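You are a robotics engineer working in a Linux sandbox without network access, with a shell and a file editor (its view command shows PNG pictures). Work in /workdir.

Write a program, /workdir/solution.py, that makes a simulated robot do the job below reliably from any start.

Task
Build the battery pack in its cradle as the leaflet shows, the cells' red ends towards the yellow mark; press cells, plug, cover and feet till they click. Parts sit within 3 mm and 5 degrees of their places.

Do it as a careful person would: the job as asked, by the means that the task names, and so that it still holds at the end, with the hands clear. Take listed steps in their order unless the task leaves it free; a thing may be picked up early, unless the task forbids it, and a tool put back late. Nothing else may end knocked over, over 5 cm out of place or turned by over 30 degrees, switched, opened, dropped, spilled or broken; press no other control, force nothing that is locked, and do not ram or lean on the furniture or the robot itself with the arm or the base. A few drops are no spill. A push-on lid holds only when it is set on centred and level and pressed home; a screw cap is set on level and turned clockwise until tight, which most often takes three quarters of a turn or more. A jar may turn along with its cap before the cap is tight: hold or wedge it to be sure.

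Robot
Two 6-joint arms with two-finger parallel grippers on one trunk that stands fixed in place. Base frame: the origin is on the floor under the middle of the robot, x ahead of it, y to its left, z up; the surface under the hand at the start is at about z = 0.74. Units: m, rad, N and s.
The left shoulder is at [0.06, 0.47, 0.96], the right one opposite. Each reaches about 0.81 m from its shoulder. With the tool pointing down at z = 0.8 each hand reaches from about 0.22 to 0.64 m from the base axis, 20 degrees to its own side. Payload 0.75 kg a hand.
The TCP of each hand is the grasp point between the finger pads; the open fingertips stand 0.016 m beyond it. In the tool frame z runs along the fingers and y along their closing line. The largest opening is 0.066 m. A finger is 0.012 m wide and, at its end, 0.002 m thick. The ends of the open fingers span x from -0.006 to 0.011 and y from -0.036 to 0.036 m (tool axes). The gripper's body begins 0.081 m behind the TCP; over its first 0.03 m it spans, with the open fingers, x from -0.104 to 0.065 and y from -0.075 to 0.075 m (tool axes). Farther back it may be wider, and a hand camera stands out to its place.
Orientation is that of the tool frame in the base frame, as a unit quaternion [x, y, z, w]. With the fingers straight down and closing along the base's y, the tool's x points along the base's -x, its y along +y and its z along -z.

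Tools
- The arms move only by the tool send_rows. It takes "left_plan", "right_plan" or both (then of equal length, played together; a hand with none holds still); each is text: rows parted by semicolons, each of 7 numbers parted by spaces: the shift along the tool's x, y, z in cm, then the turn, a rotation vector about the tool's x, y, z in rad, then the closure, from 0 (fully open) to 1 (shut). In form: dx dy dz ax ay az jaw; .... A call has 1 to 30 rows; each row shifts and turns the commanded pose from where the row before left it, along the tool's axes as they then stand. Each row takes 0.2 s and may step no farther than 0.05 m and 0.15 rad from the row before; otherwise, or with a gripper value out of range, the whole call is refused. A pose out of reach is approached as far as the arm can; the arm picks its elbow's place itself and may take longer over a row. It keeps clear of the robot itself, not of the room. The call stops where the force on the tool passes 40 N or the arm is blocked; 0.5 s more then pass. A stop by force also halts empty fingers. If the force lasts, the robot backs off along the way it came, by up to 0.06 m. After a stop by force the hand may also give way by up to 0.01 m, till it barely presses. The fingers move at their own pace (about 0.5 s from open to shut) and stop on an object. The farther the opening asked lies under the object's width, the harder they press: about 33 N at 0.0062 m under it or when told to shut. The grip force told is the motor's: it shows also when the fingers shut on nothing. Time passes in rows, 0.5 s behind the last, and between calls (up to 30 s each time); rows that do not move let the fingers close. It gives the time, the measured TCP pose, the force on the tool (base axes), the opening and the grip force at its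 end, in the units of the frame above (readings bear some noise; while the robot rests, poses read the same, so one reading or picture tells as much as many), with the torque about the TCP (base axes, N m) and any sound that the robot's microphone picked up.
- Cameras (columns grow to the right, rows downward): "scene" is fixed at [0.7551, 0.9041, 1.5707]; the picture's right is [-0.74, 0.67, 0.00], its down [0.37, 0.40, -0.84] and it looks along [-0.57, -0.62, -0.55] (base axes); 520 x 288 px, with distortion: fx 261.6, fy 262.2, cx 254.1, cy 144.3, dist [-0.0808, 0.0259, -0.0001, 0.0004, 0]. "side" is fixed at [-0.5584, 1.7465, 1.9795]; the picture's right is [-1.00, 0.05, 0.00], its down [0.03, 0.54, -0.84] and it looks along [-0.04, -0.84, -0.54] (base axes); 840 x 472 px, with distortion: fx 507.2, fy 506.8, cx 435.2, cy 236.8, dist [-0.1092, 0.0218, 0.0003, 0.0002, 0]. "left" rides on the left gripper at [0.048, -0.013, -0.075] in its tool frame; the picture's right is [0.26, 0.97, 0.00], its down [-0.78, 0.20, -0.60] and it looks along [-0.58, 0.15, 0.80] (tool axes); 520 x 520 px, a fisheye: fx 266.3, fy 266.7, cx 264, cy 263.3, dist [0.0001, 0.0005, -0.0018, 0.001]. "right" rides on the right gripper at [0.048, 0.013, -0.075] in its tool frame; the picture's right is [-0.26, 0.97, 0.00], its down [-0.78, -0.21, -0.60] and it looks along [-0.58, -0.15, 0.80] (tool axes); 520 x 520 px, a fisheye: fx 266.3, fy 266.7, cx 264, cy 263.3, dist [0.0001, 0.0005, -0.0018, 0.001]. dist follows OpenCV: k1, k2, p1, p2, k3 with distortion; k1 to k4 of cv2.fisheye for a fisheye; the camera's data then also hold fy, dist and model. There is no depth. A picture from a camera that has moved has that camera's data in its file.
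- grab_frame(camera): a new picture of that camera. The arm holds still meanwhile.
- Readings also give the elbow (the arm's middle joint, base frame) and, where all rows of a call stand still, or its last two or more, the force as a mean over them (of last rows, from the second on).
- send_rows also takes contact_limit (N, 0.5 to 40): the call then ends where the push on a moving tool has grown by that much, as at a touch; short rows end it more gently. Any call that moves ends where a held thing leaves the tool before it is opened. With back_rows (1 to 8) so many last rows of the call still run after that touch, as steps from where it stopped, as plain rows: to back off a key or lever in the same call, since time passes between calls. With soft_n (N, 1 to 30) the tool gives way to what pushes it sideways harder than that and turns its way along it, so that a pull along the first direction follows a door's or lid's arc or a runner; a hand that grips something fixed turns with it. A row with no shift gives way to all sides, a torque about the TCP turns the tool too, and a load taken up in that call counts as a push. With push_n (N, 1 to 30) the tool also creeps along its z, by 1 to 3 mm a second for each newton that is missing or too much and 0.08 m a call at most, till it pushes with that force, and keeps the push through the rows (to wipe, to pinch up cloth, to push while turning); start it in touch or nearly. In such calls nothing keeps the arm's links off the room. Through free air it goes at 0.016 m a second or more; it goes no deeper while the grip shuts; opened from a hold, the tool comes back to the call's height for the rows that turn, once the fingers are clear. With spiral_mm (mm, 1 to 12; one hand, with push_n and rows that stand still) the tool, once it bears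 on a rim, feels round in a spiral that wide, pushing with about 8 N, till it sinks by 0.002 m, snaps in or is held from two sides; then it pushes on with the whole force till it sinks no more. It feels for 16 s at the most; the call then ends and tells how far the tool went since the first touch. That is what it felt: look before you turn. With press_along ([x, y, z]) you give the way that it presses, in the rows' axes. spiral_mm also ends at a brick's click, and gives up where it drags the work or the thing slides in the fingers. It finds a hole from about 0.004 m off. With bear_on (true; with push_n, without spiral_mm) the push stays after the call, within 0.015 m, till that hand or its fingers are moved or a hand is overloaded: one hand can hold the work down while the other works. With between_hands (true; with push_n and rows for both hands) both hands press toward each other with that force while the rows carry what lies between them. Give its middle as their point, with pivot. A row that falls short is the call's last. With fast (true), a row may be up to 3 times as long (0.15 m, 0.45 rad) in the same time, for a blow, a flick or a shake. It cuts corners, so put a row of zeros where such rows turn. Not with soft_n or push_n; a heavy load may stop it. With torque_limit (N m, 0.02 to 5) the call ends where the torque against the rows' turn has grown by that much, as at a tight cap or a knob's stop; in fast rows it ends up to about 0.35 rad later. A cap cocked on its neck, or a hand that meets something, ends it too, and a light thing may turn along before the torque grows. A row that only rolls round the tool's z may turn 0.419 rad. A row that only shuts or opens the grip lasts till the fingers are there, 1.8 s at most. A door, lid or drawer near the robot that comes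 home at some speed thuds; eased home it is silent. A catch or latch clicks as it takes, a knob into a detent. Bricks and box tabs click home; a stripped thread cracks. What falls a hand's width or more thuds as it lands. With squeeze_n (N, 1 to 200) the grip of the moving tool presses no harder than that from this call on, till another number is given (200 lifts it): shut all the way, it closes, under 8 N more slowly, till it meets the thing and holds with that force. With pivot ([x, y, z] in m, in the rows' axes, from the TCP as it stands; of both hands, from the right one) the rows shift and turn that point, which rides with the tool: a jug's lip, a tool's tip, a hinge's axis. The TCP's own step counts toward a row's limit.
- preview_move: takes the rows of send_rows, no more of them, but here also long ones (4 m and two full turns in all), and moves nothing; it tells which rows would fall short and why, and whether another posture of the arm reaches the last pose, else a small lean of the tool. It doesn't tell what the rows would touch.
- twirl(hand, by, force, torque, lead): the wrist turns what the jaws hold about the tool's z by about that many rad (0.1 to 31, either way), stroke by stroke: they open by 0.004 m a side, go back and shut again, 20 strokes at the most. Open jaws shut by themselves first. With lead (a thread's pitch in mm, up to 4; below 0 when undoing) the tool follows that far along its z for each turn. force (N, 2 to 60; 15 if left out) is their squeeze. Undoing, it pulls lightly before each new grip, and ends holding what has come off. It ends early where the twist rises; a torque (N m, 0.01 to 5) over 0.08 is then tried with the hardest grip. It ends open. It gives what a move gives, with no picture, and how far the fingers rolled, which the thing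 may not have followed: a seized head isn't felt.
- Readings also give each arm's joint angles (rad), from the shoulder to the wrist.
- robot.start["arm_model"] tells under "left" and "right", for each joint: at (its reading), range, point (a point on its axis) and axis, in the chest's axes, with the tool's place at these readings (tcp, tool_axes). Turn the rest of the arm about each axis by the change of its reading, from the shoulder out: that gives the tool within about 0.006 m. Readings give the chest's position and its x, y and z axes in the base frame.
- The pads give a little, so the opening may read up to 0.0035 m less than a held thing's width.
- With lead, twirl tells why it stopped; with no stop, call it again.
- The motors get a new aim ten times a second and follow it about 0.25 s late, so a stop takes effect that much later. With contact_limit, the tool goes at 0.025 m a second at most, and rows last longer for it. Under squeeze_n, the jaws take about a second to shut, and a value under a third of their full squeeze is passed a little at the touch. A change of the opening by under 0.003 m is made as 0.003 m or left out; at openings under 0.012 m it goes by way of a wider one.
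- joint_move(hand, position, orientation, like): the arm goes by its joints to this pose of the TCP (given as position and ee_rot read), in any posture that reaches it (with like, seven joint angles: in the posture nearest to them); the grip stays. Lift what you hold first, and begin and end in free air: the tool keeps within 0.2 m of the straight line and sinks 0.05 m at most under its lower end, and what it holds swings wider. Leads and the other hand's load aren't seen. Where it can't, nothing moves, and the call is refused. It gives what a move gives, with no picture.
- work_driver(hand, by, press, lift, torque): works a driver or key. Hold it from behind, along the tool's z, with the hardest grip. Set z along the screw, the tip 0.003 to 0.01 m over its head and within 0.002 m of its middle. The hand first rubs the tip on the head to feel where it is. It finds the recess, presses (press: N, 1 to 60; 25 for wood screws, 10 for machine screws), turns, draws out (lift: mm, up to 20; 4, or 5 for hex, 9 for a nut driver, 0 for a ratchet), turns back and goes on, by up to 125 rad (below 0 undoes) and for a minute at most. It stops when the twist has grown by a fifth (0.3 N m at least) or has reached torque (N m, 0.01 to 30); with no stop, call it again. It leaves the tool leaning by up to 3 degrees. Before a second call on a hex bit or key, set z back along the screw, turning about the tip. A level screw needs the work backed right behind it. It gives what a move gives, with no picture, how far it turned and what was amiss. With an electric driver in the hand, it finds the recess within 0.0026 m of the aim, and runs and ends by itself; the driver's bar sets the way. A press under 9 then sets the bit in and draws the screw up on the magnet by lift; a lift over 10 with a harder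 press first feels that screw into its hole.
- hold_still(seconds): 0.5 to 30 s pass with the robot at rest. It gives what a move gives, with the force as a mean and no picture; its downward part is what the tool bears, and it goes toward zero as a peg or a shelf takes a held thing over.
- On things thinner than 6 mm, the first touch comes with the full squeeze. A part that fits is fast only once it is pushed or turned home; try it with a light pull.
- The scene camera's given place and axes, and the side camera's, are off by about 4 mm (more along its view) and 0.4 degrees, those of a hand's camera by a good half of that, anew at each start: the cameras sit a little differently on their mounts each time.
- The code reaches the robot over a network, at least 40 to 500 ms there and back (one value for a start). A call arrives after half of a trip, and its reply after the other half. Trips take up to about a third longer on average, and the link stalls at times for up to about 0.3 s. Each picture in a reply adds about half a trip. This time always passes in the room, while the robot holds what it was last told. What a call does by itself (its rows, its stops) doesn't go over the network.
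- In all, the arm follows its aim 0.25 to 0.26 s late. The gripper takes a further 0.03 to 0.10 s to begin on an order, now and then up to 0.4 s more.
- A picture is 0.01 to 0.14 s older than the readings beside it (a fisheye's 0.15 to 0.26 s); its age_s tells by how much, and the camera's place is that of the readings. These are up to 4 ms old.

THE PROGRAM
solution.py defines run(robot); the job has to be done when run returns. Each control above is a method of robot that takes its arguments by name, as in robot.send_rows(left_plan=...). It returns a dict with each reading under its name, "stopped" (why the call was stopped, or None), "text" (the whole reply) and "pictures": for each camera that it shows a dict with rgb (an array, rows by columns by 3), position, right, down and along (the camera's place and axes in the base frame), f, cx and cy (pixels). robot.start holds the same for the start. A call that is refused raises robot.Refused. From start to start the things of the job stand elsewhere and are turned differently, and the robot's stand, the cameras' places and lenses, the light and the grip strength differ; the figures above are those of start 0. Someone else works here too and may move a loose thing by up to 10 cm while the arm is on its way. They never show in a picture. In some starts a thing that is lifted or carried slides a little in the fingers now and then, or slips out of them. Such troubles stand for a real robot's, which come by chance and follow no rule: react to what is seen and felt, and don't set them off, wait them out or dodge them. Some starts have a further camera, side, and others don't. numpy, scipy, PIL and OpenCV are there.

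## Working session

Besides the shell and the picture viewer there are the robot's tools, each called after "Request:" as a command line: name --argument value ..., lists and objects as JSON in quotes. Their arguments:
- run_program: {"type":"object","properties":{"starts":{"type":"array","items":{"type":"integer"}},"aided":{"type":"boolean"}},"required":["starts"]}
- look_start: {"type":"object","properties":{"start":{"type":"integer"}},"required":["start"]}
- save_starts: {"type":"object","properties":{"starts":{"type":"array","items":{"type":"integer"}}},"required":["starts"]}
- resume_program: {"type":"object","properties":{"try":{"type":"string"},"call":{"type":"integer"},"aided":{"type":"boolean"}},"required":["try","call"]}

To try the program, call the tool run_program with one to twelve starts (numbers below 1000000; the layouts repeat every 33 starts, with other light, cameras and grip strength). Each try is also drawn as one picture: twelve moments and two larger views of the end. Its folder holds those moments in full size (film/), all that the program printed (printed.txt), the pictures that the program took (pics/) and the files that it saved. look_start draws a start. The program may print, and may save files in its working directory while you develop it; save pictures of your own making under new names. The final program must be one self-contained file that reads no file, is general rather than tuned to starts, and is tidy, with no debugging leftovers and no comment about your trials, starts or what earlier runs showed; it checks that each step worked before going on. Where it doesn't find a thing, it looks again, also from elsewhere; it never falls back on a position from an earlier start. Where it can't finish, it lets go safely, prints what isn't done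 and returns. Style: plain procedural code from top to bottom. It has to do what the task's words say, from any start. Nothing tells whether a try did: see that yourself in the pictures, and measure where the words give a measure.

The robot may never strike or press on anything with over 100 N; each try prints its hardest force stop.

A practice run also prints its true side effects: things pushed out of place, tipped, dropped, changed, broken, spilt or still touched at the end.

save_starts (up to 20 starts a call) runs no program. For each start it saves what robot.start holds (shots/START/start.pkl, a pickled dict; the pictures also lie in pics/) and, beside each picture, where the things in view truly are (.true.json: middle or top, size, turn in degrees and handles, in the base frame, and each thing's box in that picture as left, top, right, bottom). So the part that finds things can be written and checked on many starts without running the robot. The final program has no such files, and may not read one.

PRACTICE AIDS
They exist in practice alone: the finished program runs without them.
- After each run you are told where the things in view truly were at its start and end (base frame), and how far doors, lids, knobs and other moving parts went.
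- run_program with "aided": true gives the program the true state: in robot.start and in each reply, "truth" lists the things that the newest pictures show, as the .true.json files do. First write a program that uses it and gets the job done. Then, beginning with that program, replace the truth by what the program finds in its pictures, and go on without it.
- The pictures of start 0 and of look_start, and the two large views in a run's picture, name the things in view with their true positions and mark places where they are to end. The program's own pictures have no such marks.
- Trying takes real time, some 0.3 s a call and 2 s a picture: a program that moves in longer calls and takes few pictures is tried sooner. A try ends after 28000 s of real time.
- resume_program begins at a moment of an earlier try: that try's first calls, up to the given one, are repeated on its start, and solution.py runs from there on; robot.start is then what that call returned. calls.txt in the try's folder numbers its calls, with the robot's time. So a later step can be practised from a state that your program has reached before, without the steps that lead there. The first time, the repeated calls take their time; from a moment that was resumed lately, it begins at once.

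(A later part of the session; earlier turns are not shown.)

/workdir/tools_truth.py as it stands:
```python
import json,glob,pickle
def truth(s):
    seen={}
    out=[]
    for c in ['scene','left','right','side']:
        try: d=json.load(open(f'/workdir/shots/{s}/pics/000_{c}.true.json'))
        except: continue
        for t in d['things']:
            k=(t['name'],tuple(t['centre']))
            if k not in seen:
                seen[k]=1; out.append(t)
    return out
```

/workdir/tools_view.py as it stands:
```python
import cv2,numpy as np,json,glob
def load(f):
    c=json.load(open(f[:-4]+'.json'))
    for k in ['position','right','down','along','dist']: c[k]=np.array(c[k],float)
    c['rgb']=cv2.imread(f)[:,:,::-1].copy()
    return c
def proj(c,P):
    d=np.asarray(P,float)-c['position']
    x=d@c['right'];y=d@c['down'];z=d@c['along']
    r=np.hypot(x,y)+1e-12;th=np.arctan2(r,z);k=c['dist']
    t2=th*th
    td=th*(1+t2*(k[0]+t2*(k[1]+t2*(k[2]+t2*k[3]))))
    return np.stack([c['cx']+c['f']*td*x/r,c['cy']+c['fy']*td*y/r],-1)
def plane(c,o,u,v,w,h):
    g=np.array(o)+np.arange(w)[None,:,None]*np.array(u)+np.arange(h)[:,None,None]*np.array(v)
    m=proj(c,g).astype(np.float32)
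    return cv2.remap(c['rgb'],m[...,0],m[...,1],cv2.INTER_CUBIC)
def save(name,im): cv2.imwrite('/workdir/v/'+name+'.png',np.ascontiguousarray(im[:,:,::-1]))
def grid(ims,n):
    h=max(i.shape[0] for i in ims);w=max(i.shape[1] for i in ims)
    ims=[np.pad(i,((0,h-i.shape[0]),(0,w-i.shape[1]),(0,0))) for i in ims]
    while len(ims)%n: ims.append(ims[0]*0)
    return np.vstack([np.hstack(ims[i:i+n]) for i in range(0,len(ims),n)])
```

```bash
cd /workdir; cat src/g_act.py src/z_run.py
```

```text
# ---------------------------------------------------------------- moving about

def underside(kind):
    """Points along the lower and upper rims of a thing."""
    low, high = np.reshape(SOLIDS[kind][0], (3, 2)).T * MM
    return np.array([(x, y, z) for x in np.linspace(low[0], high[0], int((high[0] - low[0]) / 0.012) + 2)
                     for y in np.linspace(low[1], high[1], 3) for z in (low[2], high[2])])


def travel(hand, goal, held=None):
    """Goes to the pose, no higher than is needed to pass over everything; tells whether it got there."""
    points = np.vstack([finger_points(max(opening(hand), S['jaw'][hand])), BODY])
    if held:
        points = np.vstack([points, apply(held['grip'], underside(held['kind']))])
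    path = np.array([tool(hand)] + route(hand, tool(hand), goal, 0.015))
    heights = widened(np.maximum(height_map(held), np.clip(2 * S['strangers'], 0.012, 0.135)), 25)
    z = path[:, 2, 3] + np.clip(sinking(heights, path, points) + 0.018, 0, None)
    z = np.maximum.reduce([z, np.r_[z[1:], 0], np.r_[0, z[:-1]]])
    z = np.minimum(np.maximum.accumulate(z), np.maximum.accumulate(z[::-1])[::-1])
    raised = [pulled_in(hand, shift(z=height - M[2, 3]) @ M) for M, height in zip(path, z)]
    first, last = (raised[:1] * 2 * int(z[0] - path[0, 2, 3] > 0.004)), (raised[-1:] * int(z[-1] - goal[2, 3] > 0.004))
    return move(hand, *first, *raised[1:-1][::1 if held else 2], *last * 2, goal)


def carry(hand, goal, thing):
    """Travels with the thing, going higher if the arm is stopped; tells whether the fingers still hold it."""
    if not travel(hand, goal, thing) and holds(hand, thing):
        rise(hand, 0.04)
        travel(hand, goal, thing)
    return holds(hand, thing)


def settle(hand, goal, across, height, pace=0.012, free=True):
    """Moves straight to the pose and tries again while the tool misses it by more than across or height."""
    for _ in range(5):
        if not move(hand, goal, pace=pace, free=free):
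            return False
        miss = (tool(hand) - goal)[:3, 3]
        if np.hypot(miss[0], miss[1]) < across and abs(miss[2]) < height:
            break
    return True


def rise(hand, height):
    return move(hand, pulled_in(hand, shift(z=height) @ tool(hand)), pace=0.012, free=False)


def go_to_rest(hand):
    S['jaw'][hand] = WIDEST
    if np.linalg.norm(tool(hand)[:3, 3] - rest_pose(hand)[:3, 3]) > 0.03 and not travel(hand, rest_pose(hand)):
        rise(hand, 0.08)
        travel(hand, rest_pose(hand))


def look_around():
    """Finds all loose things anew."""
    for hand in HANDS:
        go_to_rest(hand)
    survey(overview())
    move_both({hand: [rest_pose(hand)] for hand in HANDS})


# ---------------------------------------------------------------- measuring from close by

def close_views(point, count):
    """Pictures of the point from near by and from different sides."""
    options = {hand: [view_pose(hand, point, distance, yaw * DEG, tilt) for distance in (0.16, 0.22) for yaw in range(0, 360, 30)
                      for tilt in (0, 16)] for hand in HANDS}
    options = {hand: [M for M in poses if M is not None] for hand, poses in options.items()}
    pictures, maps = [], terrain()
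    for _ in range(count):
        cost, hand, M = cheapest(options, maps, WIDEST)
        if cost > 8:
            break
        go_to_rest(OTHER[hand])
        S['jaw'][hand] = WIDEST
        travel(hand, M)
        pictures.append(look(hand))
        options = {hand: [other for other in options[hand] if np.linalg.norm(((other - M) @ mount(hand))[:2, 3]) > 0.05]}
    return pictures


def inspect(thing):
    """Finds a small thing anew from near by; tells whether it is there."""
    kind, point = thing['kind'], thing['pose'][:3, 3]
    pictures = close_views(point, 2)
    if pictures:
        S['things'] = [one for one in S['things'] if one is not thing]
        count = len(S['things'])
        find(pictures, kind, point[:2], (0.06, 0.06))
        return len(S['things']) > count
    return True


def track(picture, thing):
    """Measures a resting thing anew; tells whether it is about where it was thought to be."""
    kind, boxes, start = thing['kind'], others(thing), thing['pose']
    height, lean = 0.0012, 0.03 if kind == 'cell' else 0.01
    if kind == 'foot' and start[2, 3] < TABLE + 0.003:  # its outline tells little about its height
        height, start = 0.0003, shift(z=TABLE - start[2, 3]) @ start
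    result = refit([picture], kind, start, 0.002, height, lean, boxes)
    if result['share'] < 0.7:
        start = scan(picture, SHAPES[kind], start, 0.009, 10 * DEG, boxes)
        result = clearly_better(result, refit([picture], kind, start, 0.003, height, lean, boxes))
    if result['share'] < (0.4 if kind == 'foot' else 0.5) or result['count'] < 14:
        return False
    thing['pose'] = result['pose']
    return True


def clearly_better(usual, other):
    return other if other['count'] > 1.15 * usual['count'] + 3 else usual


def squeezed(grip):
    """The pose in the tool frame that a thing takes when the fingers shut on it."""
    axis = np.abs(grip[1, :3]).argmax()
    side = grip[:3, axis] * np.sign(grip[1, axis])
    turn = rot(np.cross(side, [0, 1, 0]))
    at_tips = apply(inv(grip), TIP.mean(0)) * (np.arange(3) != axis)
    return pose(turn @ grip[:3, :3], TIP.mean(0) - turn @ grip[:3, :3] @ at_tips)


def measure_grip(picture, thing):
    """Measures how the thing lies between the fingers; tells whether it is seen there."""
    kind, frame = thing['kind'], true_pose(picture['hand'], picture['tool'])
    closing = np.abs(thing['grip'][1, :3]) > 0.7
    usual = HELD_FOOT_SHAPES if kind == 'foot' else [SHAPES[kind]]
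    results = []
    for shapes, slide, turn, radii in ((usual + SHADED_SHAPES.get(kind, []), 0.0008, 1 * DEG, (5, 3, 2, 2)),
                                       (usual, 0.005, 8 * DEG, (16, 12, 9, 7, 5, 3, 2, 2))):
        spread = np.r_[np.where(closing, 0.0005, slide), np.where(closing, turn, 1 * DEG)]
        if kind == 'cell':
            spread[3] = 1e-5
        fits = [fit([picture], shape, frame @ thing['grip'], spread, radii=radii) for shape in shapes]
        results.append(max(fits, key=lambda result: result['count']))
    result = clearly_better(*results)
    if result['share'] < 0.45 or result['count'] < 10:
        return False
    thing['grip'] = inv(frame) @ result['pose']
    return True


def seat_frame(kind):
    """The frame in which the seats for that kind are given."""
    return known('cradle' if kind == 'shell' else 'shell')[0]['pose']


def measure_station(picture, kind, held=None):
    """Where this picture has that frame. It also keeps track of the shell's play in the cradle."""
    cradle, = known('cradle')
    frame = true_pose(picture['hand'], picture['tool'])
    boxes = [bulk(dict(held, pose=frame @ held['grip']), 1.5 * MM)] if held else []
    boxes += others(held, cradle, *known('cover', True))
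    pack = [bulk(thing, MM) for thing in known('shell', True) + known('cover', True)]
    good = lambda result: result['share'] > 0.45 and result['count'] > 25
    spread = np.array([0.0008] * 3 + [0.004] * 3)
    plate = fit([picture], cradle_shape, cradle['pose'], spread, boxes + pack, (5, 3, 2, 2))
    change = plate['pose'] @ inv(cradle['pose']) if good(plate) else np.eye(4)
    if kind == 'shell':
        return change @ cradle['pose']
    start = change @ seat_frame(kind)
    result = fit([picture], SHAPES['closed pack' if known('cover', True) else 'shell'], start,
                 [0.0009, 0.0006, 0.0002, 0.001, 0.001, 0.004], boxes, (6, 4, 3, 2, 2))
    if not good(result):
        return start
    sure = good(plate) * (1 - np.diag(np.linalg.inv(plate['info'] + np.diag(spread ** -2))) / spread ** 2)
    play = seat_frame(kind) @ twist(untwist(inv(start) @ result['pose']) * sure * [1, 1, 0, 0, 0, 1]) @ inv(seat_frame(kind))
    for thing in S['things']:
        if thing['placed'] and thing is not cradle:
            thing['pose'] = play @ thing['pose']
    return result['pose']


def offset_from_seat(picture, thing, seat):
    """The thing's pose relative to its seat, or None if it is not seen near there."""
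    kind = thing['kind']
    station = measure_station(picture, kind)
    start = station @ inv(seat_frame(kind)) @ thing['pose']
    result = refit([picture], kind, upright(start) if kind == 'cell' else start, 0.003, 0.0007 if kind == 'foot' else 0.003,
                   0.05, others(thing, *known('cradle')))
    if result['share'] < 0.4 or result['count'] < 12:
        return None
    return min((inv(X) @ result['pose'] for X in variants(kind, station @ seat, (0,), True)), key=lambda X: -X[0, 0])


# ---------------------------------------------------------------- taking and putting

def holds(hand, thing):
    width = thickness(thing['kind'], inv(thing['grip']))
    return not S['slipped'] and width - 0.005 < opening(hand) < width + 0.004


def let_go(hand, thing):
    relax(hand)
    thing['pose'] = tool(hand) @ thing['grip']
    set_jaw(hand, thickness(thing['kind'], inv(thing['grip'])) + 0.004)
    rise(hand, 0.02)
    S['jaw'][hand] = WIDEST
    rise(hand, 0.025)


def take(plan):
    """Picks the thing up as planned; tells whether the hand holds it."""
    hand, thing, G = plan['hand'], plan['thing'], plan['grasp']
    kind, planned = thing['kind'], thing['pose']
    in_thing = inv(planned) @ plan['from'] @ G
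    go_to_rest(OTHER[hand])
    S['jaw'][hand] = WIDEST
    there = travel(hand, shift(z=0.06) @ planned @ in_thing)
    for height in (0.03, 0.018):
        if not there or not track(look(hand), thing):
            return start_over(hand, planned @ in_thing)
        miss = untwist(inv(planned) @ thing['pose'])
        if np.linalg.norm(miss[:3]) > 0.01 or np.linalg.norm(miss[3:]) > 12 * DEG:
            return False
        goal = thing['pose'] @ in_thing
        if height < 0.02:
            S['jaw'][hand] = min(thickness(kind, G) + LEEWAY + ASKEW_LEEWAY * abs(in_thing[0, 1]) * (kind == 'cell'), WIDEST)
        there = settle(hand, shift(z=height) @ goal, 0.0013 if height < 0.02 else 0.01, 0.01)
    if not there or not settle(hand, goal, 0.003, 0.0013, 0.006, False):
        return start_over(hand, goal)
    set_jaw(hand, 0)
    at_pick, S['slipped'] = tool(hand), False
    thing['grip'] = squeezed(inv(at_pick) @ goal @ inv(G))
    if holds(hand, thing) and rise(hand, 0.03):
        if measure_grip(look(hand), thing):
            return True
        move(hand, at_pick, pace=0.007, free=False)
    let_go(hand, thing)
    return start_over(hand, goal)


def start_over(hand, grasp_pose):
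    """Notes that a grasp has failed and looks at everything again."""
    S['failed'].append((hand, grasp_pose))
    rise(hand, 0.03)
    look_around()
    return False


def set_down(plan):
    """Puts the held thing on a free spot of the bench."""
    hand, thing = plan['hand'], plan['thing']
    goal = lambda height: shift(z=height) @ plan['to'] @ inv(thing['grip'])
    if carry(hand, goal(0.025), thing):
        measure_grip(look(hand), thing)
        move(hand, goal(0.008))
        move(hand, goal(0), pace=0.004, free=False)
        push(hand, np.array([0, 0, -2.0]), 2, 0.001)
    let_go(hand, thing)
    thing['pose'] = plan['rest']
    if S['slipped'] or not track(look(hand), thing) and thing['kind'] != 'plug':
        look_around()


# How high over its seat a thing is still free, where it begins to bear, and under which height it is surely in.
MOUTH = {'shell': 0.011, 'cell': 0.016, 'board': 0.015, 'plug': 0.009, 'cover': 0.012, 'foot': 0.008}
BEARS = {'shell': 0.0, 'cell': 0.004, 'board': 0.001, 'plug': 0.002, 'cover': 0.003, 'foot': 0.002}
ENTERED = {'shell': 0.002, 'cell': 0.008, 'board': 0.002, 'plug': 0.0045, 'cover': 0.0048, 'foot': 0.0032}
TOP = {'cell': 9, 'plug': 10, 'cover': 16, 'foot': 12}  # mm over its origin; only these kinds click


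def press(hand, forces, clicks):
    """Bears down with each force in turn, till more than so many clicks have been heard."""
    for force in forces:
        if S['clicks'] > clicks or push(hand, np.array([0, 0, -force]), 3, 0.0015)['stopped']:
            break


def press_with_fingertips(thing, place):
    """Presses on the top of a thing that lies loose in its seat; tells whether it has clicked."""
    kind, clicks = thing['kind'], S['clicks']
    for along in {'cover': (0, -45, 45), 'cell': (0, -12, 12)}.get(kind, (0, 0)):
        poses = grasps((0, 180) if kind == 'cell' else (0, 90, 180, 270), PITCHES, (along,), TOP[kind] + 5, 0.7 * MM)
        cost, hand, goal = cheapest(dict.fromkeys(HANDS, list(place @ np.array(poses))), terrain(thing), 0)
        if cost > 10:
            continue
        go_to_rest(OTHER[hand])
        S['jaw'][hand] = 0
        if travel(hand, shift(z=0.02) @ goal) and settle(hand, shift(z=0.004) @ goal, 0.001, 0.003):
            move(hand, shift(z=-0.002) @ goal, pace=0.003, free=False)
            press(hand, (4, 10, 16, 21, 26), clicks)
            relax(hand)
        rise(hand, 0.03)
        if S['clicks'] > clicks:
            return True
    return False


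def lower_into_seat(hand, thing, seat, nudge):
    """Brings the held thing down into the seat, aiming aside by nudge, and presses it.

    Gives its offset from the seat as the arm reads it, or None if it has slipped out."""
    kind, clicks = thing['kind'], S['clicks']
    goal = lambda height: shift(*nudge, height) @ place @ inv(thing['grip'])
    offset = lambda: (tool(hand) @ thing['grip'] - place)[:3, 3]
    for height, across in ((MOUTH[kind] + 0.003, 0.003), (MOUTH[kind], 0.0008)):
        picture = look(hand)
        measure_grip(picture, thing)
        place = measure_station(picture, kind, thing) @ seat
        settle(hand, goal(height), across, 0.003)
        if not holds(hand, thing):
            return None
    move(hand, goal(BEARS[kind]), pace=0.003, free=False)
    press(hand, (3, 8), clicks)
    if (offset()[2] < ENTERED[kind]) == (kind in TOP):
        press(hand, (14, 20) if kind in TOP else (13,), clicks)
    return offset()


def put_in(plan, seat):
    """Brings the held thing into its seat and presses it home; tells whether it sits there."""
    hand, thing = plan['hand'], plan['thing']
    kind, clicks, nudge = thing['kind'], S['clicks'], np.zeros(2)
    as_held, entered = inv(seat_frame(kind)) @ plan['to'], False
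    carry(hand, shift(z=MOUTH[kind] + 0.018) @ plan['to'] @ inv(thing['grip']), thing)
    for _ in range(5):
        miss = lower_into_seat(hand, thing, as_held, nudge) if holds(hand, thing) else None
        entered = S['clicks'] > clicks or miss is not None and miss[2] < ENTERED[kind] and np.hypot(*miss[:2]) < 0.003
        if entered or miss is None:
            break
        nudge = -unit(miss[:2]) * np.clip(0.002 - np.hypot(*miss[:2]), 0, 0.001)
        relax(hand)
        rise(hand, max(MOUTH[kind] + 0.004 - miss[2], 0.005))
    if not entered and holds(hand, thing) and kind != 'board':
        set_down(dict(plan, to=plan['from'], rest=thing['pose']))
        return False
    if not entered and holds(hand, thing):
        lower_into_seat(hand, thing, as_held, np.zeros(2))
    slipped = not entered and not holds(hand, thing)
    let_go(hand, thing)
    if kind == 'shell' and not slipped:
        move(hand, view_pose(hand, plan['to'][:3, 3], 0.17, yaw_of(plan['to']) + np.pi / 2 * SIDE[hand]))
    offset = None if slipped else offset_from_seat(look(hand), thing, seat)
    if S['clicks'] == clicks:
        if offset is None:
            look_around()
            return False
        thing['pose'] = seat_frame(kind) @ seat @ offset
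        if np.abs(offset[:2, 3]).max() > (0.004 if kind in ('cell', 'cover') else 0.0027) or abs(yaw_of(offset)) > 5 * DEG:
            return False
        if kind in TOP and not press_with_fingertips(thing, seat_frame(kind) @ seat):
            return False
        if kind not in TOP and offset[2, 3] > (0.0025 if kind == 'shell' else 0.007):
            return False
    thing.update(pose=seat_frame(kind) @ seat @ (lying(*offset[:2, 3], 0, yaw_of(offset)) if kind == 'shell' else np.eye(4)), placed=True)
    return True


# ---------------------------------------------------------------- the job

def begin(robot):
    S.clear()
    S.update(robot=robot, reading=dict(robot.start), sightings=[], failed=[], clicks=0, slipped=False, goal={}, cradle=lying(0, 0, CRADLE_TOP, 0))
    for key in ('offsets', 'mount'):
        S[key] = {hand: np.zeros(6) for hand in HANDS}
    S['aim'] = {hand: read_pose(hand) for hand in HANDS}
    S['band'] = {hand: BAND.copy() for hand in HANDS}
    S['jaw'] = {hand: WIDEST for hand in HANDS}
    for hand in HANDS:
        anchor(hand)


def clear_cradle():
    for _ in range(10):
        cells = [cell for cell in known('cell', False) if in_the_way(cell)]
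        if not cells:
            return True
        plan = plan_seating(cells, [seat_frame('shell') @ SHELL_SEAT @ FAR_ROW[1]], park=True)
        if np.isfinite(plan['cost']) and take(plan):
            set_down(plan)
    return False


def install(kind, seats):
    """Brings things of that kind into all the seats; tells whether that has worked."""
    seats = list(seats)
    for _ in range(2 * len(seats) + 5):
        if not known(kind, False) or kind == 'plug' and not inspect(known(kind)[0]):
            look_around()
            continue
        loose = known(kind, False)
        plan = plan_seating([thing for thing in loose if in_the_way(thing)] or loose, [seat_frame(kind) @ seat for seat in seats])
        if not np.isfinite(plan['cost']):
            look_around()
        elif take(plan):
            if plan['spot']:
                set_down(plan)
            elif put_in(plan, seats[plan['seat']]):
                seats.pop(plan['seat'])
        if not seats:
            return True
    return False


def run(robot):
    begin(robot)
    pictures = overview()
    if not find_cradle(pictures):
        print('Nothing is done: the cradle was not found.')
        return
    refine_calibration()
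    S['things'] = [{'kind': 'cradle', 'pose': S['cradle'], 'placed': True}]
    survey(pictures)
    clear_cradle()
    for kind, seats in (('shell', [SHELL_SEAT]), ('cell', FAR_ROW), ('cell', NEAR_ROW), ('board', [BOARD_SEAT]),
                        ('plug', [PLUG_SEAT]), ('cover', [COVER_SEAT]), ('foot', FOOT_SEATS)):
        if not install(kind, seats):
            print('Not done: the', kind, 'and what comes after it.')
            break
    for hand in HANDS:
        go_to_rest(hand)
```

```bash
cd /workdir; cat dev/trace.py; cat replay.py; cat show.py; cat tplan.py
```

```text
import pickle, time, traceback
np.set_printoptions(linewidth=200, suppress=True, precision=1)
LOG, FITS, TRUTH, EVENTS, CUR = [], [], [], [], {}
NOTES = open('notes.txt', 'w')
def note(*a):
    print(f"[{S['reading']['t']:.0f}|{len(LOG) - 1}]", *a, file=NOTES, flush=True)
    if a[0] in ('PUT', 'SURVEY', 'TIPS', '  STOP', 'ANCHOR'): EVENTS.append({'PUT': lambda: a[1][:2] + '+-'[not a[2]], 'SURVEY': lambda: 'S' + a[1], 'TIPS': lambda: 'tips' + '+-'[not a[1]], '  STOP': lambda: 'slip' if 'left the' in a[1] else 'STOP', 'ANCHOR': lambda: 'anchor'}[a[0]]())
_look = look
def look(hand):
    raw = S['robot'].grab_frame(camera=hand)
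    p = prepare(hand, raw['pictures'][hand], opening(hand))
    p['index'] = len(LOG)
    LOG.append({k: v for k, v in p.items() if k not in ('smooth', 'free')})
    LOG[-1].update(t=S['reading']['t'], truth=raw.get('truth'), things=[dict(t) for t in S.get('things', [])])
    return p
_fit = fit
def fit(pictures, shape, start, spread, boxes=(), *a, **k):
    r = _fit(pictures, shape, start, spread, boxes, *a, **k)
    o = shape(apply(inv(r['pose']), eye(pictures[0])[:3, 3])).astype(np.float32) if len(pictures) == 1 else None
    FITS.append(dict(r, pics=[p.get('index') for p in pictures], outline=o, start=start, spread=spread, boxes=boxes))
    return r
def six(M): return untwist(M) * [1000, 1000, 1000, 1 / DEG, 1 / DEG, 1 / DEG]
def lean(M): return int(np.degrees(np.arccos(min(1, -M[2, 2]))))
_plan = plan_seating
def plan_seating(things, seats, park=False):
    p = _plan(things, seats, park)
    if np.isfinite(p['cost']):
        note('PLAN', things[0]['kind'], p['hand'], 'spot' if p['spot'] else f"seat{p['seat']}", f"cost {p['cost']:.1f} lean", lean(p['from'] @ p['grasp']), lean(p['to'] @ p['grasp']), 'from', p['from'][:3, 3] * 1000, 'to', p['to'][:3, 3] * 1000)
    else: note('PLAN', things[0]['kind'], 'none')
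    return p
_track = track
def track(picture, thing):
    before = thing['pose']; n = len(FITS)
    ok = _track(picture, thing)
    r = max(FITS[n:], key=lambda r: r['count'])
    note(' track', ok, six(inv(before) @ r['pose']), r['count'], f"{r['share']:.2f}")
    return ok
_grip = measure_grip
def measure_grip(picture, thing):
    before = thing['grip']; n = len(FITS)
    ok = _grip(picture, thing)
    note(' grip', ok, six(inv(before) @ thing['grip']), [(f['count'], round(float(f['share']), 2)) for f in FITS[n:]], f"w {picture['opening'] * 1000:.1f}")
    return ok
_station = measure_station
def measure_station(picture, kind, held=None):
    n = len(FITS); before = seat_frame(kind)
    r = _station(picture, kind, held)
    CUR['station'] = r
    note(' station', six(inv(before) @ r), 'play', six(inv(before) @ seat_frame(kind))[[0, 1, 5]], [(f['count'], round(float(f['share']), 2)) for f in FITS[n:]])
    return r
_settle = settle
def settle(hand, goal, *a, **k):
    r = _settle(hand, goal, *a, **k)
    e = tool(hand) @ inv(goal)
    note(' settle', (tool(hand)[:3, 3] - goal[:3, 3]) * 1000, rotvec(e[:3, :3]) / DEG)
    return r
_send = send
def send(paths, **options):
    r = _send(paths, **options)
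    if r['stopped']: note('  STOP', r['stopped'][:150])
    for line in r['text'].split('\n'):
        if not line.startswith(('t:', 'left', 'right', 'chest', 'stopped', 'stops so')) and 'stops so far' not in line: note('  SAID', line[:150])
    return r
_push = push
def push(hand, force, *a, **k):
    r = _push(hand, force, *a, **k)
    if CUR.get('seat') is not None:
        t = CUR['plan']['thing']; F = inv(CUR['station'])
        at = (tool(hand) @ t['grip'])[:3, 3] if opening(hand) > 0.005 or t['kind'] == 'board' else apply(tool(hand), TIP.mean(0))
        note('  push', -force[2], (apply(F, at) - CUR['seat'][:3, 3]) * 1000, r[hand + '_wrist_force'][2])
    return r
_take = take
def take(plan):
    CUR['plan'] = plan; CUR['seat'] = None
    r = _take(plan)
    note('TAKE', r, apply(inv(plan['thing']['grip']), TIP).round(4).ravel() * 1000 if r else '')
    return r
_lower = lower_into_seat
def lower_into_seat(hand, thing, seat, nudge):
    CUR['seat'] = seat; c = S['clicks']
    r = _lower(hand, thing, seat, nudge); note('LOWER', None if r is None else r * 1000, 'clicks', S['clicks'] - c, 'nudge', nudge * 1000); return r
_offset = offset_from_seat
def offset_from_seat(*a):
    r = _offset(*a); note(' offset', None if r is None else six(r), FITS[-1]['count'], f"{FITS[-1]['share']:.2f}"); return r
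_tips = press_with_fingertips
def press_with_fingertips(*a):
    r = _tips(*a); note('TIPS', r); return r
_put = put_in
def put_in(plan, seat):
    r = _put(plan, seat); note('PUT', plan['thing']['kind'], r)
    CUR['bad'] = CUR.get('bad', 0) + (not r)
    if CUR['bad'] > 4: raise Exception('too many bad puts')
    return r
MOVES = []
_learn = learn_friction
def learn_friction(hand):
    goal, lead = S['goal'][hand]
    MOVES.append(dict(hand=hand, t=S['reading']['t'], goal=goal, lead=lead, aim=joints(hand, S['aim'][hand]), read=read_joints(hand), band=S['band'][hand].copy(), w=opening(hand), jaw=S['jaw'][hand]))
    _learn(hand)
_anchor = anchor
def anchor(hand):
    if LOG: note('ANCHOR', hand, tool(hand)[:3, 3] * 1000)
    _anchor(hand)
_inspect = inspect
def inspect(thing):
    r = _inspect(thing); note('INSPECT', r, [t['pose'][2, :3] for t in known(thing['kind'])]); return r
_survey = survey
def survey(pictures):
    _survey(pictures)
    note('SURVEY', ''.join(str(len(known(k))) for k in COUNT))
    CUR['surveys'] = CUR.get('surveys', 0) + 1
    if CUR['surveys'] > 7: raise Exception('too many surveys')
_run = run
def run(robot):
    try: _run(robot)
    except Exception: traceback.print_exc(file=__import__('sys').stdout)
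    finally:
        keep = {k: S[k] for k in S if k not in ('robot', 'reading')}
        pickle.dump(dict(pics=LOG, fits=FITS, S=keep, moves=MOVES), open('log.pkl', 'wb'))
        print(' '.join(EVENTS), 'cpu', round(time.process_time()))
from off import *
import glob, json, sys, time, resource
from PIL import Image
def load_pics(run):
    out=[]
    for f in sorted(glob.glob(run+'/pics/*.json')):
        if 'true' in f or not ('left' in f or 'right' in f) or '/000_' in f: continue
        raw=json.load(open(f)); raw['file']=f[:-5]+'.png'; raw['hand']='left' if 'left' in f else 'right'; out.append(raw)
    return out
def prep(raw,w=WIDEST):
    return prepare(raw['hand'],dict(raw,rgb=np.array(Image.open(raw['file']).convert('RGB'))),w)
def fresh():
    S.clear(); S.update(sightings=[],failed=[],cradle=lying(0,0,CRADLE_TOP,0))
    for key in ('offsets','mount'): S[key]={h:np.zeros(6) for h in HANDS}
rss=lambda: resource.getrusage(resource.RUSAGE_SELF).ru_maxrss//1024
"""./py show.py run idx[,idx..] [scale] [cols] : pictures with the fits drawn"""
from off import *
import sys
def pic_with_fits(d, i, scale=1.0, g=0.7, fits=True):
    p = d['pics'][i]
    im = cv2.resize(gam(p['rgb'], g), None, fx=scale, fy=scale, interpolation=cv2.INTER_CUBIC)
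    for f in d['fits'] if fits else ():
        if f['pics'] == [i] and f.get('outline') is not None:
            X = f['pose']; cam = eye(p); o = f['outline'].astype(float)
            o = o[~hidden(apply(X, o[:, :3]), cam[:3, 3], f['boxes'])]
            if len(o) < 2: continue
            found, normal, st, free = find_edges(p, inv(cam) @ X, o, 2)
            miss = ((pixels(p, apply(inv(cam) @ X, o[:, :3])) - found) * normal).sum(1)
            im = overlay(p, X, o[free], scale, im=im, agree=((st > 3) & (abs(miss) < 1))[free])
    cv2.putText(im, str(i), (5, 20), 0, 0.7, (255, 255, 0), 2)
    return im
if __name__ == '__main__':
    d = load_run(sys.argv[1]); sc = float(sys.argv[3]) if len(sys.argv) > 3 else 1.0
    ims = [pic_with_fits(d, abs(int(i)), sc, fits=not i.startswith('-'))[:int(430 * sc)] for i in sys.argv[2].split(',')]
    save('a', grid(ims, int(sys.argv[4]) if len(sys.argv) > 4 else 3))
from off import *
from tools_truth import truth
import time,sys
def fake_world(s):
    T=truth(s%33); S.clear(); S['things']=[]; S['failed']=[]; S['offsets']={h:np.zeros(6) for h in HANDS}
    g=lambda n:[t for t in T if t['name']==n]
    h=g('cell holder'); b=g('protection board')[0]
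    L=g('leaflet'); drive=g('laptop drive'); fan=g('dusty fan')
    dx,dy=(np.array(drive[0]['centre'][:2])-[0.492,0.275]) if drive else (np.array(fan[0]['centre'][:2])-[0.447,-0.57])
    S['cradle']=lying(0.493+dx,-0.10+dy,CRADLE_TOP,-np.pi/2)
    add=lambda k,X,p=False:S['things'].append(dict(kind=k,pose=X,placed=p))
    add('cradle',S['cradle'],True)
    at=lambda t,z:lying(*t['centre'][:2],z,t['yaw']*DEG)
    for t in h: add('holder',at(t,TABLE))
    add('board',at(b,0.744)); add('shell',at(g('battery shell')[0],TABLE)@shift(-0.009)); add('cover',at(g('battery cover')[0],TABLE))
    for t in g('battery cell'): add('cell',at(t,t['centre'][2]))
    for t in g('rubber foot'): add('foot',at(t,TABLE))
    for t in g('plug block'): add('plug',at(t,0.748)@pose(rz(np.pi*(s//33%2==0))@ry(-np.pi/2)))
    x,y=MAP[...,0]-dx,MAP[...,1]-dy; H=np.zeros(x.shape,np.float32)
    lx,ly,ya=(L[0]['centre'][0]-dx,L[0]['centre'][1]-dy,(L[0]['yaw']+90)*DEG) if L else (0.75,-0.14,0)
    u=(x-lx)*np.cos(ya)+(y-ly)*np.sin(ya)+0.105; v=-(x-lx)*np.sin(ya)+(y-ly)*np.cos(ya)
    H=np.where((u>0)&(abs(v)<0.22),np.minimum(0.015+1.8*u,0.27),H)
    H=np.where((np.hypot(x-0.492,y-0.275)<0.05),0.12,H); H=np.where(np.hypot(x-.447,y+.57)<0.04,0.03,H); H=np.where((y<-0.64)|(y>0.25)&(x>0.6),0.08,H)
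    S['strangers']=H.astype(np.float32); S['bare']=(H==0)&(x>0.255)&((y<0.2)|(x>0.42))
def simulate(s):
    fake_world(s); out=[]; t0=time.time()
    def do(things,seats,park=False):
        for k in range(4):
            p=plan_seating(things,seats,park)
            if not np.isfinite(p['cost']): out.append(things[0]['kind']+':FAIL'); things[0]['placed']=True; return 0
            lean=lambda M:int(np.degrees(np.arccos(min(1,-(M@p['grasp'])[2,2]))))
            out.append(f"{things[0]['kind'][:2]}{'>' if p['spot'] else ':'}{p['hand'][0].upper()}{p['cost']:.0f}({lean(p['from'])},{lean(p['to'])})")
            p['thing']['pose']=p['rest'] if p['spot'] else seats[p['seat']]
            if park: return
            if not p['spot']: p['thing']['placed']=True; return p['seat']
    sh=S['cradle']@SHELL_SEAT
    while True:
        w=[t for t in known('cell',False) if in_the_way(t)]
        if not w: break
        do(w,[sh@FAR_ROW[1]],True)
    do(known('shell'),[sh])
    for kind,row in (('cell',FAR_ROW),('cell',NEAR_ROW),('board',[BOARD_SEAT]),('plug',[PLUG_SEAT]),('cover',[COVER_SEAT]),('foot',FOOT_SEATS)):
        seats=[sh@x for x in row]
        while seats and known(kind,False): seats.pop(do(known(kind,False),seats) or 0)
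    print(s,(S['cradle'][:2,3]*100).round(),' '.join(out),round(time.time()-t0),flush=True)
if __name__=="__main__":
    for s in sys.argv[1:]: simulate(int(s))
```

```bash
cd /workdir; cp -r src bak/src_ctx5; cat off.py | head -60; grep -v "settle\|SAID" runs/019_start11/notes.txt | tail -120 | cut -c1-170
```

```text
from lib import *
import lib, pickle
from tools_view import save, grid
np.set_printoptions(linewidth=200, suppress=True, precision=2)
def load_run(path):
    d = pickle.load(open(path + '/log.pkl', 'rb'))
    S.clear(); S.update(d['S'])
    for p in d['pics']:
        p['smooth'] = cv2.GaussianBlur(p['rgb'].astype(np.float32), (0, 0), 0.7)
        p['free'] = free_view(p)
    return d
def gam(im, g=0.5):
    return (255 * (np.clip(im, 0, 255) / 255.0) ** g).astype(np.uint8)
def ortho(p, frame, hx, hy, step, g=1.0, ticks=10, gain=1.0):
    """hx, hy, step in mm; y is up"""
    x, y = np.meshgrid(np.arange(-hx, hx + 1e-9, step), np.arange(hy, -hy - 1e-9, -step))
    at = pixels(p, apply(inv(eye(p)) @ frame, np.dstack([x, y, 0 * x]) * MM)).astype(np.float32)
    im = gam(cv2.remap(p['rgb'], at, None, cv2.INTER_CUBIC) * gain, g)
    if ticks:
        for t in np.arange(-(hx // ticks) * ticks, hx + 1e-9, ticks):
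            u = int(round((t + hx) / step)); cv2.line(im, (u, 0), (u, 14 if t == 0 else 6), (255, 0, 0), 1); cv2.line(im, (u, im.shape[0] - 7), (u, im.shape[0]), (255, 0, 0), 1)
        for t in np.arange(-(hy // ticks) * ticks, hy + 1e-9, ticks):
            v = int(round((hy - t) / step)); cv2.line(im, (0, v), (14 if t == 0 else 6, v), (255, 0, 0), 1); cv2.line(im, (im.shape[1] - 7, v), (im.shape[1], v), (255, 0, 0), 1)
    return im
def overlay(p, X, outline, scale=2, g=1.0, crop=None, agree=None, im=None):
    im = cv2.resize(gam(p['rgb'], g), None, fx=scale, fy=scale, interpolation=cv2.INTER_CUBIC) if im is None else im
    at = (pixels(p, apply(inv(eye(p)) @ X, outline[:, :3])) + 0.5) * scale - 0.5
    for i, a in enumerate(at):
        c = (0, 255, 255) if agree is None or agree[i] else (255, 0, 255)
        cv2.circle(im, (int(a[0] * 16), int(a[1] * 16)), 12, c, -1, cv2.LINE_AA, 4)
    if crop:
        c = at.mean(0).astype(int); h = crop * scale // 2
        im = np.pad(im, ((h, h), (h, h), (0, 0)))[max(c[1], 0):max(c[1], 0) + 2 * h, max(c[0], 0):max(c[0], 0) + 2 * h]
    return im
def bundle(P, make, params, X, sig_p=2.0, tie=(0.5 * MM, 0.15 * DEG), rounds=(8, 6, 4, 3, 2, 2, 2), common=(0.02, 0.02, 0.002, 0.02, 0.02, 0.1), any_sign=False, least=3.0, boxes=lambda X: ()):
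    """make(params dict, viewer) -> outline. Returns params, common pose, per-picture poses"""
    names = list(params); v = np.array([params[n] for n in names], float); v0 = v.copy(); X0 = X.copy()
    n = len(v); E = np.zeros((len(P), 6))
    sp = np.array([sig_p[k] for k in names]) if isinstance(sig_p, dict) else np.full(n, sig_p)
    for radius in rounds:
        N = n + 6 + 6 * len(P)
        pr = np.r_[sp, common, np.tile([tie[0]] * 3 + [tie[1]] * 3, len(P))] ** -2.0
        H = np.diag(pr); g = pr * np.r_[v - v0, untwist(inv(X0) @ X), E.ravel()]; res = []
        for i, p in enumerate(P):
            Xi = X @ twist(E[i]); cam = eye(p); M = inv(cam) @ Xi; viewer = apply(inv(Xi), cam[:3, 3])
            o = make(dict(zip(names, v)), viewer)
            keep = ~hidden(apply(Xi, o[:, :3]), cam[:3, 3], boxes(Xi))
            found, normal, st, iv = find_edges(p, M, o, radius)
            f = lambda pts: ((pixels(p, pts) - found) * normal).sum(1)
            pts = apply(M, o[:, :3]); miss = f(pts)
            slope = np.stack([f(pts + d * 1e-5) - miss for d in M[:3, :3].T], 1) / 1e-5
            J = np.zeros((len(o), N)); Jp = np.hstack([slope, np.cross(o[:, :3], slope)])
            J[:, n:n + 6] = Jp; J[:, n + 6 + 6 * i:n + 12 + 6 * i] = Jp
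            for k in range(n):
                for dlt in (1e-3, -1e-3):
                    w = v.copy(); w[k] += dlt; o2 = make(dict(zip(names, w)), viewer)
                    if o2.shape == o.shape: J[:, k] = (f(apply(M, o2[:, :3])) - miss) / dlt; break
            w = keep * iv * np.clip(st / least - 1, 0, 1) / (1 + (miss / (0.3 * radius)) ** 2) ** 2 / (0.45 * radius) ** 2
            H += J.T @ (J * w[:, None]); g += J.T @ (w * miss); res += list(miss[(w > 0) & (np.abs(miss) < 2)])
        st = -np.linalg.solve(H, g); v = v + st[:n]; X = X @ twist(st[n:n + 6]); E += st[n + 6:].reshape(-1, 6)
[648|88] PLAN board right seat0 cost 6.1 lean 36 36 from [424.8 -41.  745.2] to [542.2 -37.7 748.8]
[662|89]  track True [-1.1  0.2 -0.4  1.5  0.  -0.1] 142 1.00
[664|90]  track True [-0.8  0.  -0.6  0.1  0.  -0.1] 77 0.54
[671|91]  grip True [-0.1 -0.1 -0.2  0.7  0.2  0. ] [(23, 0.46), (28, 0.57), (24, 0.48)] w 2.8
[671|91] TAKE True [19.1  0.3 16.5 11.2  0.3 12.5]
[674|92]  grip True [-0.  -0.  -0.  -0.   0.  -0.1] [(18, 0.37), (28, 0.57), (24, 0.48)] w 2.8
[674|92]  station [ 0.1 -0.3 -0.1  0.  -0.1 -0.1] play [-0.2 -0.4 -0. ] [(71, 1.0), (55, 0.87)]
[679|93]  grip True [-0.1  0.1 -0.1  0.3  0.1  0.3] [(27, 0.55), (29, 0.59), (32, 0.62)] w 2.8
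[679|93]  station [ 0.8 -0.2 -0.6  0.  -0.1 -0.1] play [-0.  -0.1 -0.1] [(73, 1.0), (60, 0.92)]
[687|93]   push 3 [ 0.1 -1.7  1. ] 8.3
[689|93]   push 8 [-0.1 -1.2  0.6] 15.5
[689|93] LOWER [-1.2  0.   0.6] clicks 0 nudge [0. 0.]
[695|94]  station [-0.4 -0.2  0.1  0.  -0.1 -0.1] play [-0.7 -0.  -0. ] [(194, 1.0), (181, 0.94)]
[695|94]  offset [ 0.2  0.8  1.4  2.5 -0.5  0. ] 141 0.99
[695|94] PUT board True
[718|96] INSPECT True [array([ 1., -0.,  0.])]
[718|96] PLAN plug right spot cost 5.3 lean 29 42 from [ 634.5 -181.7  749.4] to [ 615. -360.  752.]
[726|97]  track True [ 0.2  0.4  0.6 -0.1 -0.1 -0.1] 98 1.00
[728|98]  track True [-0.3 -0.2 -0.   0.   0.1 -0. ] 98 1.00
[742|99]  grip True [ 0.3  0.1  0.2 -0.1 -0.2 -0.2] [(7, 0.12), (44, 0.76), (9, 0.15)] w 39.2
[742|99] TAKE True [-8.9 -0.2  2.  -3.3 -0.1 -4.8]
[752|100]  grip True [ 0.1 -0.3  0.2 -0.  -0.1  0.1] [(48, 0.81), (52, 0.88), (47, 0.8)] w 39.2
[763|101]  track True [ 6.7  1.6  0.1 -0.1 -0.5 -0.7] 90 0.92
[780|103] INSPECT True [array([-0.,  0.,  1.])]
[780|103] PLAN plug right seat0 cost 0.0 lean 0 0 from [ 616.9 -365.9  750.3] to [ 543.  -156.2  759.3]
[784|104]  track True [ 0.   0.3  0.9 -0.  -0.1  0.1] 98 1.00
[786|105]  track True [-0.1 -0.2  0.2 -0.  -0.1  0. ] 91 0.93
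[800|106]  grip True [-1.4  0.  -0.1 -0.1  0.2 -0.1] [(61, 0.88), (61, 0.88), (61, 0.88)] w 38.8
[800|106] TAKE True [-3.2 -0.  -3.8  5.5  0.  -2.4]
[806|107]  grip True [-0.1 -0.   0.2 -0.1  0.1  0. ] [(61, 0.88), (61, 0.88), (61, 0.88)] w 38.8
[806|107]  station [ 0.  -0.1  0.4 -0.  -0.   0. ] play [-0.  -0.1  0. ] [(52, 1.0), (61, 0.98)]
[809|108]  grip True [-0.  -0.   0.1  0.  -0.1 -0. ] [(61, 0.88), (61, 0.88), (61, 0.88)] w 38.8
[809|108]  station [ 0.  -0.   0.2 -0.   0.   0. ] play [-0. -0. -0.] [(47, 1.0), (55, 0.98)]
[821|108]   push 3 [-1.3 -1.4  2.1] 6.4
[823|108]   push 8 [-1.4 -1.   1.7] 15.2
[825|108]   push 14 [-1.4 -0.8  0.5] 23.9
[825|108] LOWER [-0.8  1.4  0.5] clicks 1 nudge [0. 0.]
[832|109]  station [-0.5  0.1  0.3  0.  -0.   0.1] play [-0.4  0.   0. ] [(101, 1.0), (68, 0.99)]
[832|109]  offset [-0.7  0.   0.9  0.5  0.3 -0.1] 95 0.97
[832|109] PUT plug True
[832|109] PLAN cover right seat0 cost 1.4 lean 23 24 from [ 443.2 -275.3  740.5] to [541.6 -36.3 753.8]
[838|110]  track True [-0.3 -0.2 -0.1 -0.2 -0.2  0. ] 184 1.00
[841|111]  track True [-0.   0.2  0.2  0.   0.1  0. ] 163 1.00
[850|112]  grip True [-0.4 -0.2  0.2 -0.2  0.1  0. ] [(127, 1.0), (126, 0.99)] w 57.0
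[850|112] TAKE True [10.2  0.2  4.9 18.7  0.2  2.6]
[856|113]  grip True [ 0.1 -0.  -0.  -0.  -0.   0. ] [(127, 1.0), (127, 1.0)] w 57.0
[856|113]  station [0. 0. 0. 0. 0. 0.] play [0. 0. 0.] [(0, 0.0), (0, 0.0)]
[858|114]  grip True [ 0.  0.  0. -0.  0. -0.] [(127, 1.0), (127, 1.0)] w 57.0
[858|114]  station [0. 0. 0. 0. 0. 0.] play [0. 0. 0.] [(0, 0.0), (0, 0.0)]
[868|114]   push 3 [-0.8  1.4  5.5] 7.3
[870|114]   push 8 [-1.   1.4  5.6] 12.6
[870|114] LOWER [1.4 1.  5.6] clicks 0 nudge [0. 0.]
[872|115]  grip True [-0.1  0.   0.1 -0.   0.   0. ] [(127, 1.0), (126, 0.99)] w 57.0
[872|115]  station [0. 0. 0. 0. 0. 0.] play [0. 0. 0.] [(0, 0.0), (0, 0.0)]
[875|116]  grip True [-0.1  0.   0.   0.  -0.   0. ] [(126, 0.99), (126, 0.99)] w 57.0
[875|116]  station [0. 0. 0. 0. 0. 0.] play [0. 0. 0.] [(0, 0.0), (0, 0.0)]
[881|116]   push 3 [-0.9  0.1  5.7] 6.7
[883|116]   push 8 [-1.1  0.9  5.5] 16.2
[883|116] LOWER [0.9 1.1 5.5] clicks 0 nudge [-0.3 -0.2]
[886|117]  grip True [ 0.  -0.  -0.  -0.1 -0.2  0. ] [(126, 0.99), (125, 0.98)] w 57.0
[886|117]  station [0. 0. 0. 0. 0. 0.] play [0. 0. 0.] [(0, 0.0), (0, 0.0)]
[888|118]  grip True [-0.  0.  0.  0.  0. -0.] [(127, 1.0), (126, 0.99)] w 57.0
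[888|118]  station [0. 0. 0. 0. 0. 0.] play [0. 0. 0.] [(0, 0.0), (0, 0.0)]
[895|118]   push 3 [-0.3  0.7  5.7] 7.5
[897|118]   push 8 [-0.5  0.9  5.5] 12.7
[897|118] LOWER [0.9 0.5 5.5] clicks 0 nudge [-0.3 -0.4]
[900|119]  grip True [ 0.2  0.  -0.1 -0.1 -0.5 -0. ] [(128, 1.0), (128, 1.0)] w 57.0
[900|119]  station [0. 0. 0. 0. 0. 0.] play [0. 0. 0.] [(0, 0.0), (0, 0.0)]
[902|120]  grip True [-0. -0. -0. -0. -0.  0.] [(128, 1.0), (128, 1.0)] w 57.0
[902|120]  station [0. 0. 0. 0. 0. 0.] play [0. 0. 0.] [(0, 0.0), (0, 0.0)]
[910|120]   push 3 [-0.1 -0.8  1.9] 5.1
[912|120]   push 8 [-0.7 -0.6  1.2] 12.8
[914|120]   push 14 [-0.4 -0.8  0.4] 21.2
[914|120] LOWER [-0.9  0.3  0.4] clicks 1 nudge [-0.8 -0.5]
[921|121]  station [-0.5  0.4  0.8 -0.  -0.   0. ] play [0. 0. 0.] [(94, 0.9), (0, 0.0)]
[921|121]  offset [ 1.2 -0.4 -0.   0.5  0.2 -0.2] 171 0.97
[921|121] PUT cover True
[921|121] PLAN foot right seat1 cost 0.1 lean 5 6 from [ 333.5 -358.7  738.6] to [ 542.5 -114.3  770. ]
[929|122]  track True [-0.7  0.2  1.4  0.  -0.  -1.1] 59 0.98
[932|123]  track True [-0.7  0.1  0.   0.  -0.  -0.3] 54 0.90
[940|124]  grip True [ 1.4 -0.3 -0.2 -0.2 -0.1 -0.1] [(37, 0.97), (0, 0.0), (38, 1.0), (12, 0.34)] w 12.3
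[940|124] TAKE True [-5.4  0.2  7.6  3.4  0.2  8.1]
[947|125]  grip True [ 0.2 -0.2 -0.5 -0.4 -0.1  0. ] [(8, 0.22), (34, 0.89), (19, 0.54), (34, 0.89)] w 12.3
[947|125]  station [-0.  -0.4  0.6 -0.  -0.  -0.1] play [-0.  -0.5 -0.1] [(71, 0.9), (108, 1.0)]
[952|126]  grip True [-0.1 -0.1  0.5  0.2 -0.2 -0.2] [(2, 0.05), (34, 0.89), (21, 0.49), (38, 1.0)] w 12.9
[952|126]  station [ 0.3  0.1  0.8 -0.  -0.1  0. ] play [ 0.  -0.1 -0. ] [(56, 0.85), (103, 1.0)]
[965|126]   push 3 [-0.4 -0.7 -0.3] 9.8
[967|126]   push 8 [-0.6 -0.5 -0.5] 14.4
[968|126]   push 14 [-0.6 -0.6 -1.4] 23.4
[968|126] LOWER [-0.6  0.6 -1.4] clicks 1 nudge [0. 0.]
[975|127]  station [0.8 0.5 0.8 0.  0.  0.2] play [1.  0.5 0.2] [(107, 0.82), (160, 0.92)]
[975|127]  offset [-1.2 -0.6  0.1 -0.1 -0.4 -0.3] 30 0.50
[975|127] PUT foot True
[975|127] PLAN foot right spot cost 3.5 lean 0 0 from [ 547.  -364.5  738.7] to [465. -75. 740.]
[983|128]  track True [ 0.3  1.   1.3 -0.  -0.   0.2] 59 0.98
[986|129]  track True [ 0.3  0.   0.  -0.   0.   0.3] 56 0.93
[995|130]  grip True [-0.4 -2.2  0.5 -4.7  0.   0.1] [(32, 0.71), (0, 0.0), (47, 1.0), (0, 0.0)] w 22.0
[995|130] TAKE True [ 0.4  5.8  8.   0.3 -3.   8.7]
[1002|131]  grip True [-0.   0.   0.2  0.2  0.  -0. ] [(46, 1.0), (0, 0.0), (46, 1.0), (16, 0.5)] w 22.0
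[1015|132]  track True [-0.6  2.   0.   0.  -0.  -0.3] 60 1.00
[1015|132] PLAN foot left seat0 cost 1.6 lean 29 29 from [463.3 -76.1 740. ] to [540.5  40.5 770. ]
[1026|133]  track True [-0.1 -0.5 -0.  -0.  -0.   0.1] 43 0.72
[1029|134]  track True [ 0.1 -0.1 -0.  -0.  -0.   0. ] 43 0.72
[1038|135]  grip True [-1.2  0.3  1.1  0.3 -3.3 -0.1] [(15, 0.42), (0, 0.0), (40, 0.98), (0, 0.0)] w 12.3
[1038|135] TAKE True [-2.9 -0.3  8.9  5.2 -0.3  5.3]
[1042|136]  grip True [-0.1  0.2  0.1  0.5 -0.5 -0.2] [(0, 0.0), (38, 0.95), (5, 0.14), (38, 0.95)] w 12.3
[1042|136]  station [-0.7  0.1  0.1 -0.  -0.  -0. ] play [-0.8  0.2  0. ] [(103, 1.0), (173, 1.0)]
[1045|137]  grip True [ 0.2  0.1  0.5  0.3 -0.5 -0. ] [(0, 0.0), (40, 1.0), (7, 0.19), (40, 1.0)] w 12.6
[1045|137]  station [ 0.   0.   0.2 -0.  -0.1 -0.1] play [-0.1  0.   0. ] [(99, 1.0), (160, 1.0)]
[1051|137]   push 3 [ 0.8 -0.3  2.4] 7.0
[1053|137]   push 8 [ 0.9 -0.2  1.7] 13.6
[1055|137]   push 14 [1.  0.2 1.4] 22.4
[1057|137]   push 20 [1.3 0.1 1.4] 24.4
[1057|137] LOWER [ 0.1 -1.   1.4] clicks 0 nudge [0. 0.]
[1064|138]  station [ 0.2 -0.1  0.4 -0.  -0.  -0.2] play [ 0.  -0.1 -0.1] [(151, 0.94), (253, 0.91)]
[1064|138]  offset [-0.8  0.1  2.2  0.3  1.3  0.1] 30 0.50
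[1083|138]   push 4 [ 1.4  3.2 16.8] 10.6
[1085|138]   push 10 [ 1.3  2.6 15.6] 16.2
[1088|138] TIPS True
[1088|138] PUT foot True
```

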